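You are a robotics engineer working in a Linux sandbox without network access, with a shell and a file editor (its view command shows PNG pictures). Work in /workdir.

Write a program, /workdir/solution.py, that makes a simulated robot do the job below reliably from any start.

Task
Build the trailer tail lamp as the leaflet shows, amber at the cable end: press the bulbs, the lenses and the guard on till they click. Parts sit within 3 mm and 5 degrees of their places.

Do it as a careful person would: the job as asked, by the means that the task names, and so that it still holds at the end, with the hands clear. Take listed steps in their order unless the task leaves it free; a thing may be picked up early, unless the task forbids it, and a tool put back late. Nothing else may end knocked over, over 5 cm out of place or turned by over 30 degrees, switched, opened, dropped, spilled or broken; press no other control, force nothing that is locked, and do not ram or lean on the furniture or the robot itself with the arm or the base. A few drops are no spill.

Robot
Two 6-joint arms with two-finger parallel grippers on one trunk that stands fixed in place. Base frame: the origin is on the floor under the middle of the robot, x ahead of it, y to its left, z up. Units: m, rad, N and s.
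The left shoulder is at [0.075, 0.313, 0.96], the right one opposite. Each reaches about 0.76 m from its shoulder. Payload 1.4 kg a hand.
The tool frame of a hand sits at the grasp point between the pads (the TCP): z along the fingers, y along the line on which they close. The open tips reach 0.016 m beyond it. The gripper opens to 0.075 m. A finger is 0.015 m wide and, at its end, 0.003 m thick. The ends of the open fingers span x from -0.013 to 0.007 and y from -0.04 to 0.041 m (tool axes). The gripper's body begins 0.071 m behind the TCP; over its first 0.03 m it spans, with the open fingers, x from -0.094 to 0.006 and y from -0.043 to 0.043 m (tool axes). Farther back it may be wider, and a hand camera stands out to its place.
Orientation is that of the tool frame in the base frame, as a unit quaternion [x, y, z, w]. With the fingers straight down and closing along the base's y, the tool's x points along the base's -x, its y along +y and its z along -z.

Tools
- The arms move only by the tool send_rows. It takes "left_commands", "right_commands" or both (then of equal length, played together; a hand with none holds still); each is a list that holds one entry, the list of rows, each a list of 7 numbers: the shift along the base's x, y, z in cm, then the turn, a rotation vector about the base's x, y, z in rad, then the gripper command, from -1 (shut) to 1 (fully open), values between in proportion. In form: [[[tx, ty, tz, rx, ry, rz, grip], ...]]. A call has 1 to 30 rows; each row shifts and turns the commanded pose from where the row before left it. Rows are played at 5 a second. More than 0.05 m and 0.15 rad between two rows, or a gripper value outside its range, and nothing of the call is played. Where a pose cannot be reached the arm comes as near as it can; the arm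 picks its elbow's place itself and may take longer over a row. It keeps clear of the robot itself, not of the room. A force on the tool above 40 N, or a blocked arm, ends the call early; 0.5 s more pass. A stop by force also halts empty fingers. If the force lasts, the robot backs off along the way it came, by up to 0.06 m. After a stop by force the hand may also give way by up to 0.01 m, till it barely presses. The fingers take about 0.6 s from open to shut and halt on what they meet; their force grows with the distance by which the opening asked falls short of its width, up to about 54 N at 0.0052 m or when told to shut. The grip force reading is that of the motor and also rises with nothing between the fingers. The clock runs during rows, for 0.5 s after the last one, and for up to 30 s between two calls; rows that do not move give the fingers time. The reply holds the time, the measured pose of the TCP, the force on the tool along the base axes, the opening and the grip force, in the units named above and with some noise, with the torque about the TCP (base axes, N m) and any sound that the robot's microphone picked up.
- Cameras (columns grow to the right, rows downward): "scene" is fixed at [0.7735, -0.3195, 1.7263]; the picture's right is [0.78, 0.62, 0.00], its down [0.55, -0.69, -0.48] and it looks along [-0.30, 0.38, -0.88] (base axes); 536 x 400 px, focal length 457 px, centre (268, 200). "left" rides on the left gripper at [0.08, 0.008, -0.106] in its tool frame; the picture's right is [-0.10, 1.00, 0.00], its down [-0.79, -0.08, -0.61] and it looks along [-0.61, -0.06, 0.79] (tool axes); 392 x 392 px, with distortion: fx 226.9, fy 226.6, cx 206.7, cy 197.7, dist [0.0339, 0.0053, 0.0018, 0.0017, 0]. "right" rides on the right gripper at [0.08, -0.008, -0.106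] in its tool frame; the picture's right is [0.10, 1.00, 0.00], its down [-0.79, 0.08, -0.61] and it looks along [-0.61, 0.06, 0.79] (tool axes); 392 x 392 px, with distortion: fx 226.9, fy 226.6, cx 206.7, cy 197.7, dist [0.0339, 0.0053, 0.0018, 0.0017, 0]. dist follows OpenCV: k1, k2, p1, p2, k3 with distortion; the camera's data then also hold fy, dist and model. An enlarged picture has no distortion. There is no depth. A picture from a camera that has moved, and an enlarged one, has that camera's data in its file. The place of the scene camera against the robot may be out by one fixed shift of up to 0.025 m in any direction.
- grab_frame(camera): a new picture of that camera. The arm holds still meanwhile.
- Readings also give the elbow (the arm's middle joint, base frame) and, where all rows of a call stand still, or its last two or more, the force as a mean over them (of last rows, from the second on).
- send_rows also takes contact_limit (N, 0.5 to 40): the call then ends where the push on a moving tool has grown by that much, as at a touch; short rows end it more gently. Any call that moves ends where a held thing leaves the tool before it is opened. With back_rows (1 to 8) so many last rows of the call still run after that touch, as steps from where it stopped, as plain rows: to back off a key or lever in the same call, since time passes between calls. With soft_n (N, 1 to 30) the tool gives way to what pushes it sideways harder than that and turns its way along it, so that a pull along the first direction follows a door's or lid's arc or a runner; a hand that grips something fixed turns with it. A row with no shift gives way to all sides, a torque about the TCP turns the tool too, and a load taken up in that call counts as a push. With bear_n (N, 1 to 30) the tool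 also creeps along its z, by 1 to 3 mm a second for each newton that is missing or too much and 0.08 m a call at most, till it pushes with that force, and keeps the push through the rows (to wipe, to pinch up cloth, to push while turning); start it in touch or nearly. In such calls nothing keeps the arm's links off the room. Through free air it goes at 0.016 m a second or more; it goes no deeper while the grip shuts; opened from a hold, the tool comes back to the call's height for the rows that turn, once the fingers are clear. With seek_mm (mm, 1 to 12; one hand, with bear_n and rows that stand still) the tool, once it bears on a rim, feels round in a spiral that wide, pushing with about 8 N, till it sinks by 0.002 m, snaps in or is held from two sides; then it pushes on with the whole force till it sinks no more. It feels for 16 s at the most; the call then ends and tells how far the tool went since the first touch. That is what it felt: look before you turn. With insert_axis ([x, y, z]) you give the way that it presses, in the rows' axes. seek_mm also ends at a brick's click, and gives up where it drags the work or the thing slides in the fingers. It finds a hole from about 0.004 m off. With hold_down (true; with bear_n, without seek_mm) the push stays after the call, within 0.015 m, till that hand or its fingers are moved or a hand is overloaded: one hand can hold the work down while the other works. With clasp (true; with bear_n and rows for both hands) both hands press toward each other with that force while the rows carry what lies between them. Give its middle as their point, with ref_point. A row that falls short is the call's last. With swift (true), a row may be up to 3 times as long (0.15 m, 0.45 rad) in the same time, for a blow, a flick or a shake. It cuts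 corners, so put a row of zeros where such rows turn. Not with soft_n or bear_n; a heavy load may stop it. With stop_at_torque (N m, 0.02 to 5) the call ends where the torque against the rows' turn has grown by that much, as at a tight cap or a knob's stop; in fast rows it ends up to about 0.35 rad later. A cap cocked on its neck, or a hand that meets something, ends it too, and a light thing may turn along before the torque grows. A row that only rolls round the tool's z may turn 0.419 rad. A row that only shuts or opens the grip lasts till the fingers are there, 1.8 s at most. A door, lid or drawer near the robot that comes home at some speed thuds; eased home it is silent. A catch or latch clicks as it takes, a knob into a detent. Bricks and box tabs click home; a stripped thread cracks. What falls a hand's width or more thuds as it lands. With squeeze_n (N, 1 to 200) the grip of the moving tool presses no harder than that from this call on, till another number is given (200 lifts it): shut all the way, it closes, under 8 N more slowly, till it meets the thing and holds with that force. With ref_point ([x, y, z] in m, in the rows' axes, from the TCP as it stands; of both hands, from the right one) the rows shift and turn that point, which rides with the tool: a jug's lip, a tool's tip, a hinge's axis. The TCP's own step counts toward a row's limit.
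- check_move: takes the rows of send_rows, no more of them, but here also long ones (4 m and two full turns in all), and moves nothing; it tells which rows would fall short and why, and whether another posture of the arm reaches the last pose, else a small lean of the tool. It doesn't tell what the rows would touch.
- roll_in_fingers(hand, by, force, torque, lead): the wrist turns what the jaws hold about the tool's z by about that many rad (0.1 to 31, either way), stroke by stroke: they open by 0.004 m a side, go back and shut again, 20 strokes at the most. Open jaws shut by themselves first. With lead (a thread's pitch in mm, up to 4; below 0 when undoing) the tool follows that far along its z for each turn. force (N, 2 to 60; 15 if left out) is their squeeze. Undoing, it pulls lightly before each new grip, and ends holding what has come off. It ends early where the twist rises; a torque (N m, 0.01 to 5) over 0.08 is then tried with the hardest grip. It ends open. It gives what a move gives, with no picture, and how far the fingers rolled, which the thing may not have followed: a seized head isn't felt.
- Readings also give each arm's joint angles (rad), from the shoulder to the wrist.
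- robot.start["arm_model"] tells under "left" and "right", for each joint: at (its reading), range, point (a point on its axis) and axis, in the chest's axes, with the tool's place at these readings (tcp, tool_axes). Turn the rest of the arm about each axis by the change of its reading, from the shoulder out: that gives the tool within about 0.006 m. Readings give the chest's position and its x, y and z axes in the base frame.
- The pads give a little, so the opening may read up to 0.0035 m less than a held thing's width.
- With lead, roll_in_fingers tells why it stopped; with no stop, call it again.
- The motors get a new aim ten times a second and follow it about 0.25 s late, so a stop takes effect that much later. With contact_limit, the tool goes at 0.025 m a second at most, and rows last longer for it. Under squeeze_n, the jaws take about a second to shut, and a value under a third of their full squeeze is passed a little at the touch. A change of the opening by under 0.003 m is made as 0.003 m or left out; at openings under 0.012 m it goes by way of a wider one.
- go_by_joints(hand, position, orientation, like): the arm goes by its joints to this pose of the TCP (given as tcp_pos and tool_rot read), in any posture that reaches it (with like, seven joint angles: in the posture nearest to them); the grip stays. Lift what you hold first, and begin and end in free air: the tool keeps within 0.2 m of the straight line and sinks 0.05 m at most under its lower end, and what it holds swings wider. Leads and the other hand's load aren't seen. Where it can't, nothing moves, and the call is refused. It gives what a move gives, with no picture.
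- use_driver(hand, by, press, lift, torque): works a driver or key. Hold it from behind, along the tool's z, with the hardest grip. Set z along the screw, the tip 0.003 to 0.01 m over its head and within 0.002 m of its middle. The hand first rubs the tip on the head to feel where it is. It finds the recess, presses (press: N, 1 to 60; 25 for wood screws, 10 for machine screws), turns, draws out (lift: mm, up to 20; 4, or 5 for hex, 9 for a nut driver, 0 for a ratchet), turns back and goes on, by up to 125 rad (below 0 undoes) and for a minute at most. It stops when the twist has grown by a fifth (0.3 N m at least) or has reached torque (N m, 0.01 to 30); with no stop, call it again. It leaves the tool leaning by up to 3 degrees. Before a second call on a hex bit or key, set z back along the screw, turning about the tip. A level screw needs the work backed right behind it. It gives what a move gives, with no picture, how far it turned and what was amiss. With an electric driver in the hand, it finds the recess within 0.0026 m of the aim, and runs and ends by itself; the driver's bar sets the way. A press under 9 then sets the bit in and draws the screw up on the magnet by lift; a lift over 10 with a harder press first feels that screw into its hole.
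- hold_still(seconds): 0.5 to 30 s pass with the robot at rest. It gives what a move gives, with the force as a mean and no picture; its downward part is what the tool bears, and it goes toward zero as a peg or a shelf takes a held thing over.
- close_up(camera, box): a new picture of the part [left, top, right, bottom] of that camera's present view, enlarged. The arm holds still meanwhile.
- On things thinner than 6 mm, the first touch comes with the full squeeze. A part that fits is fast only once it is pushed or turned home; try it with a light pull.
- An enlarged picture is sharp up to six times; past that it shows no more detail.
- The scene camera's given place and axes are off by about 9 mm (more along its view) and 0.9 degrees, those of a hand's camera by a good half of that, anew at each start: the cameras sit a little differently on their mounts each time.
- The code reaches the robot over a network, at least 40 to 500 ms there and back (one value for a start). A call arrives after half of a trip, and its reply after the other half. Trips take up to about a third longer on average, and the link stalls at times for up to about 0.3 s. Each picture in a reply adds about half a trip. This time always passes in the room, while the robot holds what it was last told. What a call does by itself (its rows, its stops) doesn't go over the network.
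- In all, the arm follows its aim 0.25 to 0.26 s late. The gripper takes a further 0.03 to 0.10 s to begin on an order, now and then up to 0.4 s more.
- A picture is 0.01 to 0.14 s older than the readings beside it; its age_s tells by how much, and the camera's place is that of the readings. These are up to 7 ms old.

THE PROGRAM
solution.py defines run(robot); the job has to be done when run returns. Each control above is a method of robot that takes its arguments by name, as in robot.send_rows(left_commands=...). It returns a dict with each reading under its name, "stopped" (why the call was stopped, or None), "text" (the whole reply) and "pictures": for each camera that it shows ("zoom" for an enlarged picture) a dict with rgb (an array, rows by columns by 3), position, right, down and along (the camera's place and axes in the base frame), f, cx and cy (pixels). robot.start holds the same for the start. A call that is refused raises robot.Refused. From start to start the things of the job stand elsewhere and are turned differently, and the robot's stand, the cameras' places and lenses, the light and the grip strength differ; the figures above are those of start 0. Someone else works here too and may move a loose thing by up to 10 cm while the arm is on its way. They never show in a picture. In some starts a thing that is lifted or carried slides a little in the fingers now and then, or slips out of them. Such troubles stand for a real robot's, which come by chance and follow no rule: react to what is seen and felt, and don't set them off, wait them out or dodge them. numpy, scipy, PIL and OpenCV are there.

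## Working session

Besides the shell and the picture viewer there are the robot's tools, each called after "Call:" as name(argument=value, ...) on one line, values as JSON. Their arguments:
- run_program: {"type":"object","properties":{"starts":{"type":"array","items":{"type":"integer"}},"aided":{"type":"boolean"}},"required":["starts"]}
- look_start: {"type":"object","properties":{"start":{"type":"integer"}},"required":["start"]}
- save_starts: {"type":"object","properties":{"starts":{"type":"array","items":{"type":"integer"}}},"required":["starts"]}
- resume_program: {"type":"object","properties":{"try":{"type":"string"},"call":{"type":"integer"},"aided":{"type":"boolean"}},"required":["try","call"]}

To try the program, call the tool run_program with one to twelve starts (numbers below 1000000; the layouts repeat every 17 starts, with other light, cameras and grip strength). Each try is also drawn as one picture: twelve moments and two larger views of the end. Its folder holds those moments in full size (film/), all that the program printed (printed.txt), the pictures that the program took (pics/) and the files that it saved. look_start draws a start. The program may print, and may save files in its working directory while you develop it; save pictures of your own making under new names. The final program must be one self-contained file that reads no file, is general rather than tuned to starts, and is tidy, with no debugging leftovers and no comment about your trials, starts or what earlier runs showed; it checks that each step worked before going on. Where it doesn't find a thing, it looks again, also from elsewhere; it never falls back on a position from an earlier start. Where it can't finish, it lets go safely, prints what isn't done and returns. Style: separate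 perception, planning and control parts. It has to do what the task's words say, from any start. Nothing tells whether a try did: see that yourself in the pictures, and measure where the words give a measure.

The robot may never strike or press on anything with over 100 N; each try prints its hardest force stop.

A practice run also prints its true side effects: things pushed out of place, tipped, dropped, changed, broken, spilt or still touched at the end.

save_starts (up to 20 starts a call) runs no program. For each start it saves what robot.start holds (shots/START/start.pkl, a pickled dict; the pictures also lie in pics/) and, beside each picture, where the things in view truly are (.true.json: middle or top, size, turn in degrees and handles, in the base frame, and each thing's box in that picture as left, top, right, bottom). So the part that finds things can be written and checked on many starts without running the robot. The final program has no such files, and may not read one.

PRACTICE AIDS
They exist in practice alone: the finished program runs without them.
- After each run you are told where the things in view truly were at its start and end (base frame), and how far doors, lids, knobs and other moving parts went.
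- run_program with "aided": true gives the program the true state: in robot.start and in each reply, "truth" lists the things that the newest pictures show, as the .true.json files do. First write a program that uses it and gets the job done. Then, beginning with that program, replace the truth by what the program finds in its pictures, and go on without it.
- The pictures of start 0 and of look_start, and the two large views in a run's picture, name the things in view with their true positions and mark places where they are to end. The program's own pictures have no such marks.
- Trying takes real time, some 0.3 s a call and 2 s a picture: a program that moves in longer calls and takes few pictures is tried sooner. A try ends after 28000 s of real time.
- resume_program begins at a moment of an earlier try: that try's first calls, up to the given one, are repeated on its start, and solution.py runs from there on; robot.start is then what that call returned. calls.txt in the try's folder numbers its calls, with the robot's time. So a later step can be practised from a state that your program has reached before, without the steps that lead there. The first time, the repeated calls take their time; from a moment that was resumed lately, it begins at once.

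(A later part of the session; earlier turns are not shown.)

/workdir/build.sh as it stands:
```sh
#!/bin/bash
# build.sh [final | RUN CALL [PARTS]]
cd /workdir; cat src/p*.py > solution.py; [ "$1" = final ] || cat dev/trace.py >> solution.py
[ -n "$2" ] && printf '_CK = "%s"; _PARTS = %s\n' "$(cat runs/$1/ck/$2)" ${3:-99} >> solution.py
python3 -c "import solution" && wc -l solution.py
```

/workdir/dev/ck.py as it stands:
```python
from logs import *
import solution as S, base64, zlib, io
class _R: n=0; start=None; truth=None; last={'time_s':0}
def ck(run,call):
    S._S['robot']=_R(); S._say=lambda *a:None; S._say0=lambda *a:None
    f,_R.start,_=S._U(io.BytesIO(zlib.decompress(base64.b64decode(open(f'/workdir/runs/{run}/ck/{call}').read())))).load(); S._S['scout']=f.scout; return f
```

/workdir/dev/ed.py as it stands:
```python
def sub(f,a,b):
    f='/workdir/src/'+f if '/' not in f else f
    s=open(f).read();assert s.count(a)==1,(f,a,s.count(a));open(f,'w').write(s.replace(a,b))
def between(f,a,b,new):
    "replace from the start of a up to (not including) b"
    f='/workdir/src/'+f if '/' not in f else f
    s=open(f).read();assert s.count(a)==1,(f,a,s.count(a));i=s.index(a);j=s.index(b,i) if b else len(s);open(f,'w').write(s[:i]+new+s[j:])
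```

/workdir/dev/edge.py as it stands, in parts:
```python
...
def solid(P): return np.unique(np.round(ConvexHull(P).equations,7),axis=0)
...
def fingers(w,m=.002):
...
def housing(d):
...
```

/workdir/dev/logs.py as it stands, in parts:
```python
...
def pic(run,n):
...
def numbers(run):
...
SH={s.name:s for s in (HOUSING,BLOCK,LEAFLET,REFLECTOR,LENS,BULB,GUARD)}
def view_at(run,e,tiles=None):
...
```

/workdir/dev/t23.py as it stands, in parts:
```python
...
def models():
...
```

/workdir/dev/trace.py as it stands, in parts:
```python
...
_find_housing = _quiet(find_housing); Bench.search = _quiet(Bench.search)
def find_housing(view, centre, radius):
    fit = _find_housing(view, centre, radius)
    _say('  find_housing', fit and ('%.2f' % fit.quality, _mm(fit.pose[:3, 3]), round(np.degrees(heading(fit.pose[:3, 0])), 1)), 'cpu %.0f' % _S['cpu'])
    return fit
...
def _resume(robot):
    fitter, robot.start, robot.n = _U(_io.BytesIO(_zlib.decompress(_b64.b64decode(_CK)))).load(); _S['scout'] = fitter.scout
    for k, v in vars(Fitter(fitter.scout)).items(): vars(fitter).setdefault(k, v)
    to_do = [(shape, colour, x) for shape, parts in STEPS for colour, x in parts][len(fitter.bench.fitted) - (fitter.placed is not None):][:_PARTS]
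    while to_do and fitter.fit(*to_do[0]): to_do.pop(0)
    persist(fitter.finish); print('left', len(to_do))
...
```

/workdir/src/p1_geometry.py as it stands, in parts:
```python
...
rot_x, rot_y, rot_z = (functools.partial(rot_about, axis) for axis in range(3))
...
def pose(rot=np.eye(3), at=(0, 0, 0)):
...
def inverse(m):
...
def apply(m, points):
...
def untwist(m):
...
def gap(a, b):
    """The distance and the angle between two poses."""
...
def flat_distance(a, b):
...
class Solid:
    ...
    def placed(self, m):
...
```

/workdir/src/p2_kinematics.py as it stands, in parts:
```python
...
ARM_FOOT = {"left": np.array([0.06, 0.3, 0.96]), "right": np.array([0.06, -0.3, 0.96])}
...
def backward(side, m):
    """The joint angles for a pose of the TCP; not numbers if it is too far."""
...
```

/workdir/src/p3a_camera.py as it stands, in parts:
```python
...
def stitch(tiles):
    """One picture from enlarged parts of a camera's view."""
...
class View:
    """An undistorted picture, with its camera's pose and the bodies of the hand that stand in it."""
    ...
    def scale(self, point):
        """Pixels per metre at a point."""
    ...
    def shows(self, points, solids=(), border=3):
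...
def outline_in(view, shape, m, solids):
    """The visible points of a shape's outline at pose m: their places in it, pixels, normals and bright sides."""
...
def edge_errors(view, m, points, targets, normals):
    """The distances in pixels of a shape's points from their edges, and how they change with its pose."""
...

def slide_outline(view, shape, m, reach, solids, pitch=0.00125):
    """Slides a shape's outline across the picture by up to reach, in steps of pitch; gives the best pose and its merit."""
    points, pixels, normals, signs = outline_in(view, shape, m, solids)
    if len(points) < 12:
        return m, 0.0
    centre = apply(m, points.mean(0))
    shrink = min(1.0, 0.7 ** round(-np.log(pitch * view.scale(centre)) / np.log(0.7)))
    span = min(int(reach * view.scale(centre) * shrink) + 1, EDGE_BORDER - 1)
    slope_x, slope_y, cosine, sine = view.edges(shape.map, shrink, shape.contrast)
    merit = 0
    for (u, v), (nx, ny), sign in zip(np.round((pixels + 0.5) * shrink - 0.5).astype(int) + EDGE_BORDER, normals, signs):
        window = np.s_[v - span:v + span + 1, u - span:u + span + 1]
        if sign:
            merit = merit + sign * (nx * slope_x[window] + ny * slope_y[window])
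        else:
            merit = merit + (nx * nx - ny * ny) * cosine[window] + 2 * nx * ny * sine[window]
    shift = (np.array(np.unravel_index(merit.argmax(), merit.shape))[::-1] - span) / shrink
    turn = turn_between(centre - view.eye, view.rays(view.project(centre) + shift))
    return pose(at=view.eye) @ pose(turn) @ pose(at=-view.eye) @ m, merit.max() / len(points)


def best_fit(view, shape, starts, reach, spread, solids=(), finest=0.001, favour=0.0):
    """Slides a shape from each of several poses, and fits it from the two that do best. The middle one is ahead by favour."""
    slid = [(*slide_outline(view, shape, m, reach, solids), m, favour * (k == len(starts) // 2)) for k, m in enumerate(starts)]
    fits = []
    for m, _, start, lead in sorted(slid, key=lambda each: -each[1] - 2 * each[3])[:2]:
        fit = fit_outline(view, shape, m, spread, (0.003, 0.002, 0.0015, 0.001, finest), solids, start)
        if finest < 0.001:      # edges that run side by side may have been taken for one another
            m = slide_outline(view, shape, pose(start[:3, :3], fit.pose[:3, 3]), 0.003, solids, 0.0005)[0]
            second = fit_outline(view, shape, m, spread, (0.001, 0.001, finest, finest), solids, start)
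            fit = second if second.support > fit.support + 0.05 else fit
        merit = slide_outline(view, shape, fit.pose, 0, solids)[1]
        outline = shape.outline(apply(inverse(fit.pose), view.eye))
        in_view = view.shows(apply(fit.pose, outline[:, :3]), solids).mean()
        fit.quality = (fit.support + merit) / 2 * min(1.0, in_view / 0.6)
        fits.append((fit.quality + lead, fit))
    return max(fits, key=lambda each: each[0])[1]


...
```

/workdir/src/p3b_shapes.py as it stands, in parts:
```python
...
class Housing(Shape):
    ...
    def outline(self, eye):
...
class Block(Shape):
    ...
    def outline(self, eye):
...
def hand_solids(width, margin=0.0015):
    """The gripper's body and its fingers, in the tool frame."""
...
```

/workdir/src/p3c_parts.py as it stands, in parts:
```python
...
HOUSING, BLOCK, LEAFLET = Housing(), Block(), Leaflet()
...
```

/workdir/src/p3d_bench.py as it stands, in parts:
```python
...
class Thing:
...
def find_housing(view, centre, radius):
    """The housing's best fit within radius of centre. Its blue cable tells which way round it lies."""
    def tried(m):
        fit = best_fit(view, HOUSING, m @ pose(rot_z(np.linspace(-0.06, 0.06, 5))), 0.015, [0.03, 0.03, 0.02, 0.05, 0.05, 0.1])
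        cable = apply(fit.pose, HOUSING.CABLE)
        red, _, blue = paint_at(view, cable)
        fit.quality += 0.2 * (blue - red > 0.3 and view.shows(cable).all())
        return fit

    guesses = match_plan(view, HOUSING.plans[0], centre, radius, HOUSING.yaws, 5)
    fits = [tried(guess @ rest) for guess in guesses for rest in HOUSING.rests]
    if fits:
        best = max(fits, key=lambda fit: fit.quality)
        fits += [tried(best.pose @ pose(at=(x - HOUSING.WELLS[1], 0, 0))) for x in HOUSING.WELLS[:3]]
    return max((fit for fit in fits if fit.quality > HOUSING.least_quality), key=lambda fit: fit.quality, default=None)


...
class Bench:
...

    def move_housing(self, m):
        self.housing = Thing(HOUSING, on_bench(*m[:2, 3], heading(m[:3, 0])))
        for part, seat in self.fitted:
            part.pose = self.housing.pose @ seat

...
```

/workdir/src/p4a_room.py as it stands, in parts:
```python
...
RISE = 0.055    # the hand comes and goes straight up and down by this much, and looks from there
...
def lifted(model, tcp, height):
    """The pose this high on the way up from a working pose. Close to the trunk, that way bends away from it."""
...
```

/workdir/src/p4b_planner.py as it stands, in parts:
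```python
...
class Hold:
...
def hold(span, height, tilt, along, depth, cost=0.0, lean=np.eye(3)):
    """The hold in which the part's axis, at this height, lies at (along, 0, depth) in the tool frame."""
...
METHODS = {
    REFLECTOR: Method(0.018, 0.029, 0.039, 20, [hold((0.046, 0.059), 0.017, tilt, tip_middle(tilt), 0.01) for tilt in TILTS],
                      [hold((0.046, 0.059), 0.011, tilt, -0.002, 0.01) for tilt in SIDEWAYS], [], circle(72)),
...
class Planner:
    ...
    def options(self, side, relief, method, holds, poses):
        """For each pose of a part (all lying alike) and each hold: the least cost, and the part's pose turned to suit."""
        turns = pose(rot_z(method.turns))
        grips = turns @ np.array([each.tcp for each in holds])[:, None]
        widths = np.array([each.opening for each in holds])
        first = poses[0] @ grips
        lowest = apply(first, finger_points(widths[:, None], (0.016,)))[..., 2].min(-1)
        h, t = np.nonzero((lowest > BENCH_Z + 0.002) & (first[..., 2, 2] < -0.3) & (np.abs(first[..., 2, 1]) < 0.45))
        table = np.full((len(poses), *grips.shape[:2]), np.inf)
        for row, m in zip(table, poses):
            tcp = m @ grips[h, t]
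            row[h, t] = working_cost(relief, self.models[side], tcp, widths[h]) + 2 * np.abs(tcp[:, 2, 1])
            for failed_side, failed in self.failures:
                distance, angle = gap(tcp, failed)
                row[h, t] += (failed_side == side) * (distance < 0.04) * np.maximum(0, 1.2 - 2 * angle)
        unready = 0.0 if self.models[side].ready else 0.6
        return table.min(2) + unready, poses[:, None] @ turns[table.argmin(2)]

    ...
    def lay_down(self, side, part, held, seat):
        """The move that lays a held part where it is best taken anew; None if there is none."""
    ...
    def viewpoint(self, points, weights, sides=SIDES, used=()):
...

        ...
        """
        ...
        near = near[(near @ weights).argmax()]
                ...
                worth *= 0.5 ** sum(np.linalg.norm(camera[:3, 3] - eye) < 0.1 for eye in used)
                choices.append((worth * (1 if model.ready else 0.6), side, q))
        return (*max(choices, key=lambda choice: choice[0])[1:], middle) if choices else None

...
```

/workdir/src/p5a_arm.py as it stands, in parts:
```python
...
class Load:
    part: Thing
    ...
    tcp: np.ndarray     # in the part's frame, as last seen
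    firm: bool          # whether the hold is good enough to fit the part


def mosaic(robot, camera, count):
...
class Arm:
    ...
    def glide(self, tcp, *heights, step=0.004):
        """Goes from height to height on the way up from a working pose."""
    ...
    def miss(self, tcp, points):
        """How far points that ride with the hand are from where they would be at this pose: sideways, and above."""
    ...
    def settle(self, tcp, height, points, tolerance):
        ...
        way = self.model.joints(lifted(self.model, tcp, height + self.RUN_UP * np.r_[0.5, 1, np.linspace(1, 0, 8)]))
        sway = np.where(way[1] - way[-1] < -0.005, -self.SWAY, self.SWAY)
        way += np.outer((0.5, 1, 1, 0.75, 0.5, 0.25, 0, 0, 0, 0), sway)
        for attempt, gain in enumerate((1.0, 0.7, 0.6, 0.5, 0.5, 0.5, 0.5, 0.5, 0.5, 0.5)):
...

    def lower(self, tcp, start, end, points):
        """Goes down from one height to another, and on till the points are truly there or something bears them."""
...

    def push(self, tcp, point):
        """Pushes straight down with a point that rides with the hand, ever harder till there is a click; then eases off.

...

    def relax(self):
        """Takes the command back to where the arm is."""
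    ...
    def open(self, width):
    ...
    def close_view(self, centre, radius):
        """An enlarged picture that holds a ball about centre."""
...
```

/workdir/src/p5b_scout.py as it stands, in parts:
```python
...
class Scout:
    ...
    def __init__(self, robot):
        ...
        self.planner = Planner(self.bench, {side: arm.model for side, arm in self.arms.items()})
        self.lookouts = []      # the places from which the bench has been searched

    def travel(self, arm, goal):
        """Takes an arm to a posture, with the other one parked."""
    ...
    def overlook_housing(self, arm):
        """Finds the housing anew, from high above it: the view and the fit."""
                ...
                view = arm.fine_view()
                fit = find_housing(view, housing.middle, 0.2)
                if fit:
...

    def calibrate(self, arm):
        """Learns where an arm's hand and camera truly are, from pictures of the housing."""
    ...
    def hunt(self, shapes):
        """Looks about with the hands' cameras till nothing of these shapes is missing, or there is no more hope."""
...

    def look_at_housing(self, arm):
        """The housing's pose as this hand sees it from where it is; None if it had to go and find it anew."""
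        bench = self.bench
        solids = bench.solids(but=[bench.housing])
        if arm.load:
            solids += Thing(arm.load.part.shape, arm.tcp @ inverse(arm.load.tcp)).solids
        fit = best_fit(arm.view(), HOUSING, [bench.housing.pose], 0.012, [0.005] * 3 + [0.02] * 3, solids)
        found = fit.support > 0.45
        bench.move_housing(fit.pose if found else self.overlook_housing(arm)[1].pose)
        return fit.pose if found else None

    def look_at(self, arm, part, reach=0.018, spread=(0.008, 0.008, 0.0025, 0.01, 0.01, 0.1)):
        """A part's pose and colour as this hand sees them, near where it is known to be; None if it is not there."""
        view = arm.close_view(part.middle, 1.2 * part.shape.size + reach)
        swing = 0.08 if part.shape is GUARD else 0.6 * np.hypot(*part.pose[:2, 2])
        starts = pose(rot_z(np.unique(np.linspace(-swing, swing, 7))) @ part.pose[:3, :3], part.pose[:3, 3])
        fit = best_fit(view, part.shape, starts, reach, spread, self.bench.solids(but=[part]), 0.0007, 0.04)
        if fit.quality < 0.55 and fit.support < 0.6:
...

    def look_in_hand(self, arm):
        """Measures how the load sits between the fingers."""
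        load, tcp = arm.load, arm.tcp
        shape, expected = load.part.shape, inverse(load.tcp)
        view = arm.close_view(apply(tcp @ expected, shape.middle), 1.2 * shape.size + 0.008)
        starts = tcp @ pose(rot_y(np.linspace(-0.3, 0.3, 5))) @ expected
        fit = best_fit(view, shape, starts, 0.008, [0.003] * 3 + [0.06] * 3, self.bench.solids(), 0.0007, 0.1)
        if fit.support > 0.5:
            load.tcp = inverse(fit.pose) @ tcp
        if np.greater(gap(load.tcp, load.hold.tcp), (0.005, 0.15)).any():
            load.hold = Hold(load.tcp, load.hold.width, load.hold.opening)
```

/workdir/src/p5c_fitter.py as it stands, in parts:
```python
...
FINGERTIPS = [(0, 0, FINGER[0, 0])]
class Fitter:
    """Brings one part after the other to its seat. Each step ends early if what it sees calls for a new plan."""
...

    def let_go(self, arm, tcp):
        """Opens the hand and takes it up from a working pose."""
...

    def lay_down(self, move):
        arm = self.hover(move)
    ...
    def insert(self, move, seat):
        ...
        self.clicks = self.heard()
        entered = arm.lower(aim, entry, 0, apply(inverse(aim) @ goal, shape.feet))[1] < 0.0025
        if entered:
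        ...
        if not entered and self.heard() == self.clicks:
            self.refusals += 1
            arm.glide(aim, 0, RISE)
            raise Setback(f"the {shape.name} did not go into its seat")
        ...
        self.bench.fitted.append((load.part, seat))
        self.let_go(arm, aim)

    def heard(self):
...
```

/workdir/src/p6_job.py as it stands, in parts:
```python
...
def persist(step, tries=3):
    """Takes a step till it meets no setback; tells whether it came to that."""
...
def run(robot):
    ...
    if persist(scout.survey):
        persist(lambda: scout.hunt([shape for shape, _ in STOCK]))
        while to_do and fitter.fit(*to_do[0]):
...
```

```bash
cd /workdir/dev; export OMP_NUM_THREADS=1; python3 - <<'E'
from ed import *
# settle
sub('p5a_arm.py','''        sway = np.where(way[1] - way[-1] < -0.005, -self.SWAY, self.SWAY)
''','''        reach = flat_distance(goal[:3, 3], ARM_FOOT[self.side])
        way = way[-1] + (way - way[-1]) * np.interp(reach, (0.42, 0.6), (1, 2))     # friction grows with the load
        sway = np.where(way[1] - way[-1] < -0.005, -self.SWAY, self.SWAY)
''')
# release
sub('p4b_planner.py','hold((0.046, 0.059), 0.017, tilt','hold((0.046, 0.059), 0.0185, tilt')
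between('p5c_fitter.py','    def let_go(self, arm, tcp):','    def lay_down(self, move):','''    def let_go(self, arm, tcp, may_lift=False):
        """Opens the hand and takes it up from a working pose. Fingers that are too low could open against a rim."""
        arm.relax()
        height = 0.0
        while may_lift and height < 0.02 and arm.miss(tcp, FINGERTIPS)[1] < -0.001:
            arm.glide(tcp, height, height + 0.003)
            height += 0.003
        arm.open(arm.load.hold.opening if arm.miss(tcp, FINGERTIPS)[1] > -0.0025 else arm.width + 0.005)
        arm.load, self.replans = None, 0
        arm.glide(tcp, max(height, 0.004), RISE)

''')
sub('p5c_fitter.py','''        self.let_go(arm, aim)''','''        self.let_go(arm, aim, may_lift=self.heard() == self.clicks)''')
sub('p5c_fitter.py','''            self.refusals += 1
''','''            self.refusals, load.measured = self.refusals + 1, False
''')
sub('p5a_arm.py','''    firm: bool          # whether the hold is good enough to fit the part
''','''    firm: bool          # whether the hold is good enough to fit the part
    measured: bool = False  # whether it has been seen since it last touched anything
''')
# in hand
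between('p5b_scout.py','    def look_in_hand(self, arm):',None,'''    def look_in_hand(self, arm):
        """Measures how the load sits between the fingers. Once that is known, only a plain change counts."""
        load, tcp, solids = arm.load, arm.tcp, self.bench.solids()
        shape, expected = load.part.shape, tcp @ inverse(load.tcp)
        view = arm.close_view(apply(expected, shape.middle), 1.2 * shape.size + 0.008)
        fit = best_fit(view, shape, [expected], 0, [0.0015] * 3 + [0.03] * 3, solids, 0.0007)
        if fit.support < 0.8:
            starts = tcp @ pose(rot_y(np.linspace(-0.3, 0.3, 5))) @ inverse(load.tcp)
            slid = best_fit(view, shape, starts, 0.008, [0.003] * 3 + [0.06] * 3, solids, 0.0007, 0.1)
            fit = slid if slid.support > fit.support + 0.12 else fit
        changed = fit.support > 0.65 and outline_shift(view, shape, fit.pose, expected, solids) > 0.0005
        if changed or fit.support > 0.5 and not load.measured:
            load.tcp, load.measured = inverse(fit.pose) @ tcp, True
        if np.greater(gap(load.tcp, load.hold.tcp), (0.005, 0.15)).any():
            load.hold = Hold(load.tcp, load.hold.width, load.hold.opening)
''')
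sub('p3a_camera.py','''def slide_outline(''','''def outline_shift(view, shape, a, b, solids):
    """How far a shape's edges at pose b are from those at pose a, as a root mean square in metres at the shape."""
    points, pixels, normals, _ = outline_in(view, shape, a, solids)
    return np.sqrt(np.mean(edge_errors(view, b, points, pixels, normals)[0] ** 2)) / view.scale(apply(a, shape.middle))


def slide_outline(''')
sub('p5b_scout.py','''    def look_at(self, arm, part, reach=0.018, spread=(0.008, 0.008, 0.0025, 0.01, 0.01, 0.1)):''','''    def look_at(self, arm, part, reach=0.018):''')
sub('p5b_scout.py','''        fit = best_fit(view, part.shape, starts, reach, spread,''','''        spread = (0.008, 0.008, min(0.0025, 3 * part.shape.height_doubt), 0.01, 0.01, 0.1)
        fit = best_fit(view, part.shape, starts, reach, spread,''')
# housing
between('p3d_bench.py','def find_housing(','        cable = apply','''def find_housing(view, centre, radius, mounted=(), hints=()):
    """The housing's best fit within radius of centre. Its blue cable tells which way round it lies.

    mounted: the bodies on it, in its own frame. hints: poses near which it is likely to be.
    """
    def tried(m, reach=0.015):
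        fit = best_fit(view, HOUSING, m @ pose(rot_z(np.linspace(-0.06, 0.06, 5))), reach, [0.03, 0.03, 0.02, 0.05, 0.05, 0.1],
                       [solid.placed(m) for solid in mounted])
''')
sub('p3d_bench.py','''    fits = [tried(guess @ rest) for guess in guesses for rest in HOUSING.rests]
''','''    fits = [tried(guess @ rest) for guess in guesses for rest in HOUSING.rests] + [tried(hint, 0.05) for hint in hints]
''')
sub('p3d_bench.py','''    def move_housing(self, m):''','''    def mounted(self):
        return [solid.placed(seat) for part, seat in self.fitted for solid in part.shape.solids]

    def move_housing(self, m):''')
sub('p5b_scout.py','fit = find_housing(view, housing.middle, 0.2)','fit = find_housing(view, housing.middle, 0.2, self.bench.mounted(), [housing.pose])')
sub('/workdir/dev/trace.py','''def find_housing(view, centre, radius):
    fit = _find_housing(view, centre, radius)''','''def find_housing(view, *a):
    fit = _find_housing(view, *a)''')
E
cd ..; ./build.sh; cd dev; cat > t45.py <<'E'
from ck import *
run='028_start42';f=ck(run,442);N=numbers(run);B=f.bench;arm=f.scout.arms['right'];m=arm.model
bf=S._best_fit;C=[]
def spy(*a,**k): r=bf(*a,**k);C.append(r);return r
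S.best_fit=spy
for c in (450,455,460):
    p=stitch([pic(run,N[c-k]) for k in (3,2,1,0)]);v=S.View(p);g=v.given@inverse(m.given_mount)
    v=S.View(p,m,backward('right',g),[s.placed(inverse(m.mount)) for s in hand_solids(.075)]);C.clear()
    fit=S._find_housing(v,B.housing.middle,.2,B.mounted(),[B.housing.pose])
    print(c,fit and fit.quality,[ '%.2f/%.2f(%d,%.2f)'%(x.support,x.quality,gap(x.pose,B.housing.pose)[0]*1000,gap(x.pose,B.housing.pose)[1]) for x in C])
E
python3 t45.py
```

```text
2221 solution.py
450 None ['0.11/0.05(28,1.17)', '0.10/0.04(38,1.87)', '0.16/0.05(58,1.80)', '0.10/0.04(51,1.38)', '0.11/0.09(66,0.31)', '0.10/0.07(94,2.80)', '0.13/0.09(25,0.99)', '0.14/0.04(33,2.17)', '0.14/0.03(33,2.26)', '0.20/0.09(36,0.90)', '0.20/0.46(34,0.14)', '0.31/0.32(99,0.17)', '0.35/0.52(34,0.15)', '0.40/0.20(36,0.19)']
455 None ['0.12/0.06(17,0.64)', '0.08/0.04(12,2.62)', '0.09/0.05(13,2.66)', '0.19/0.09(8,0.43)', '0.05/0.02(55,2.37)', '0.07/0.04(38,0.68)', '0.08/0.04(58,0.94)', '0.04/0.01(60,2.29)', '0.20/0.07(97,1.66)', '0.18/0.05(118,1.53)', '0.60/0.55(32,0.11)', '0.59/0.50(90,0.11)', '0.77/0.47(32,0.11)', '0.82/0.32(56,0.11)']
460 None ['0.11/0.09(24,0.23)', '0.15/0.05(33,2.99)', '0.24/0.06(119,2.30)', '0.15/0.04(134,0.96)', '0.15/0.08(98,2.28)', '0.21/0.09(97,0.77)', '0.21/0.13(34,2.85)', '0.12/0.11(19,0.23)', '0.16/0.07(111,0.83)', '0.18/0.06(118,2.24)', '0.23/0.29(44,0.14)', '0.49/0.50(100,0.11)', '0.42/0.41(45,0.21)', '0.42/0.34(36,0.20)']
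```

```bash
cd /workdir/dev; export OMP_NUM_THREADS=1; python3 - <<'E'
from ed import *
sub('p3a_camera.py','''        in_view = view.shows(apply(fit.pose, outline[:, :3]), solids).mean()
        fit.quality = (fit.support + merit) / 2 * min(1.0, in_view / 0.6)
''','''        in_view = view.shows(apply(fit.pose, outline[:, :3]), solids).sum()
        fit.quality = (fit.support + merit) / 2 * min(1.0, in_view / min(0.6 * len(outline), 200))
''')
sub('p3d_bench.py','''    def tried(m, reach=0.015):
        fit = best_fit(view, HOUSING, m @ pose(rot_z(np.linspace(-0.06, 0.06, 5))), reach, [0.03, 0.03, 0.02, 0.05, 0.05, 0.1],
                       [solid.placed(m) for solid in mounted])
''','''    def tried(m, reach=0.015, swing=0.06):
        fit = best_fit(view, HOUSING, m @ pose(rot_z(np.arange(-swing, swing + 0.01, 0.03))), reach,
                       [0.03, 0.03, 0.02, 0.05, 0.05, 0.1], [solid.placed(m) for solid in mounted])
''')
sub('p3d_bench.py','tried(hint, 0.05)','tried(hint, 0.05, 0.3)')
between('p5b_scout.py','    def look_at_housing(self, arm):','    def look_at(self','''    def look_at_housing(self, arm):
        """The housing's pose as this hand sees it from where it is; None if it had to go and find it anew.

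        If it has just been found anew and is still not made out from here, that find has to do.
        """
        bench = self.bench
        solids = bench.solids(but=[bench.housing])
        if arm.load:
            solids += Thing(arm.load.part.shape, arm.tcp @ inverse(arm.load.tcp)).solids
        fit = best_fit(arm.view(), HOUSING, [bench.housing.pose], 0.012, [0.005] * 3 + [0.02] * 3, solids)
        seen = fit.pose if fit.support > 0.45 else self.overlooked
        self.overlooked = self.overlook_housing(arm)[1].pose if seen is None else None
        bench.move_housing(self.overlooked if seen is None else seen)
        return seen

''')
sub('p5b_scout.py','''        self.lookouts = []      # the places from which the bench has been searched
''','''        self.lookouts = []      # the places from which the bench has been searched
        self.overlooked = None  # the housing's pose, if it has just been found anew
''')
sub('p6_job.py','''        persist(lambda: scout.hunt(''','''        for arm in sorted(scout.arms.values(), key=lambda arm: flat_distance(ARM_FOOT[arm.side], scout.bench.housing.middle)):
            persist(lambda: scout.calibrate(arm), tries=2)
        persist(lambda: scout.hunt(''')
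sub('p4b_planner.py','unready = 0.0 if self.models[side].ready else 0.6','unready = 0.0 if self.models[side].ready else 3.0')
sub('p4b_planner.py','(1 if model.ready else 0.6)','(1 if model.ready else 0.2)')
sub('/workdir/dev/trace.py',"    for k, v in vars(Fitter(fitter.scout)).items(): vars(fitter).setdefault(k, v)\n","    for k, v in vars(Fitter(fitter.scout)).items(): vars(fitter).setdefault(k, v)\n    vars(fitter.scout).setdefault('overlooked', None)\n")
E
cd ..; ./build.sh; cd dev; python3 t45.py | cut -c1-40,200-; cat > t46.py <<'E'
"replay of the in-hand logic on logged looks (expected pose = first look's result)"
from logs import *
for run in sys.argv[1:]:
  o=[];ref=None;last=None
  for e in load(run):
    if 'shape' not in e or e['shape']=='housing': continue
    if not e['held']: ref=None;continue
    if e['reach']<.001 or last==e['call']: continue
    last=e['call'];shape=SH[e['shape']];tcp=e['tcp'];first=ref is None
    if first: ref=inverse(e['starts'][len(e['starts'])//2])@tcp
    v=view_at(run,e);exp=tcp@inverse(ref);S=[s for n,m in e['things'] for s in Thing(SH[n],m).solids]
    fit=best_fit(v,shape,[exp],0,[.0015]*3+[.03]*3,S,.0007);s0=fit.support;tag=''
    if fit.support<.8:
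        sl=best_fit(v,shape,tcp@pose(rot_y(np.linspace(-.3,.3,5)))@inverse(ref),.008,[.003]*3+[.06]*3,S,.0007,.1)
        if sl.support>fit.support+.12: fit=sl;tag='S%.2f'%s0
    sh=outline_shift(v,shape,fit.pose,exp,S) if fit.support>0 else 0;ch=fit.support>.65 and sh>.0005
    d=untwist(inverse(ref)@inverse(fit.pose)@tcp)*1000
    if not first and (ch or tag) or fit.support<.55: o.append('%d%s%s %s s%.2f sh%.1f %s;'%(e['call'],shape.name[0],'F'*first,tag,fit.support,sh*1000,','.join('%.0f'%x for x in d)))
    if ch or first and fit.support>.5: ref=inverse(fit.pose)@tcp
  print(run,*o)
E
python3 t46.py 028_start{34,37,39,40,42}
```

```text
2229 solution.py
450 None ['0.11/0.07(28,1.17)', '0.10/0.,2.26)', '0.20/0.13(36,0.90)', '0.20/0.48(34,0.14)', '0.31/0.39(99,0.17)', '0.35/0.59(34,0.15)', '0.35/0.25(41,0.17)']
455 None ['0.12/0.08(17,0.64)', '0.08/0.1.66)', '0.18/0.06(118,1.53)', '0.60/0.55(32,0.11)', '0.59/0.56(90,0.11)', '0.77/0.69(32,0.11)', '0.82/0.47(56,0.11)']
460 None ['0.10/0.10(21,0.18)', '0.15/0.111,0.83)', '0.18/0.07(118,2.24)', '0.23/0.29(44,0.14)', '0.49/0.50(100,0.11)', '0.42/0.46(45,0.21)', '0.42/0.41(36,0.20)']
028_start34 186b  s0.91 sh1.4 0,1,0,56,8,-115; 210b  s0.88 sh2.1 -2,-0,-1,9,-15,-11; 221b S0.61 s0.73 sh0.6 2,-0,1,1,-130,2; 283b S0.70 s0.92 sh1.8 2,0,3,-8,-332,19; 293b  s0.92 sh2.4 -2,0,-2,0,1,1; 328b  s0.96 sh0.7 -1,-0,-1,-1,51,-3; 547l  s0.71 sh0.5 -1,0,-0,2,-21,-1; 634l  s0.88 sh0.6 -1,-0,1,-2,25,-5; 678l  s0.91 sh1.1 1,0,-0,-1,-43,-2; 687l  s0.80 sh1.7 1,-1,-0,-3,-53,3; 698l  s0.74 sh0.5 -0,1,1,4,-23,-12;
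028_start37 112r  s0.73 sh0.6 -0,0,1,-5,33,5; 131r  s0.52 sh3.9 -3,0,-3,16,29,-8; 135r S0.56 s0.83 sh4.5 -3,-0,-5,-4,64,2; 265b S0.43 s0.94 sh1.7 3,-0,3,-29,-320,25; 326b  s0.78 sh0.9 1,-0,-1,-6,-52,-8; 392b  s0.95 sh0.6 1,-0,-1,-3,-64,-4; 463l  s0.75 sh0.8 -1,0,-1,6,5,2; 507l  s0.74 sh1.3 -1,-0,-1,-3,24,-3;
028_start39
028_start40 124r  s0.89 sh0.7 -1,-0,0,-3,41,1; 347b  s0.80 sh1.7 -3,0,0,-6,-25,11; 356b  s0.82 sh0.6 0,0,1,-2,-23,-0; 366b S0.77 s0.95 sh0.3 1,-0,-1,-4,-91,7; 371b S0.59 s0.94 sh0.5 2,-0,-1,-2,-133,7;
028_start42
```

```bash
cd /workdir/dev; export OMP_NUM_THREADS=1; python3 - <<'E'
from ed import *
between('p5a_arm.py','    def lower(self','    def push(self','''    def lower(self, tcp, start, end, points, drift=np.inf):
        """Goes down from one height to another, and on till the points are there, are borne, or drift off sideways."""
        self.glide(tcp, start, end, step=0.003)
        goal, depth = lifted(self.model, tcp, end), end
        for _ in range(3):
            sideways, above = self.miss(goal, points)
            if above < 0.001 or sideways > drift or depth < end - 0.008:
                break
            self.glide(tcp, depth, depth - min(above, 0.005), step=0.002)
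            depth -= min(above, 0.005)
        return self.miss(goal, points)

''')
sub('p5c_fitter.py','apply(inverse(aim) @ goal, shape.feet))[1] < 0.0025','apply(inverse(aim) @ goal, shape.feet), 0.003)[1] < 0.0025')
E
cd ..; ./build.sh
```

```text
2229 solution.py
```

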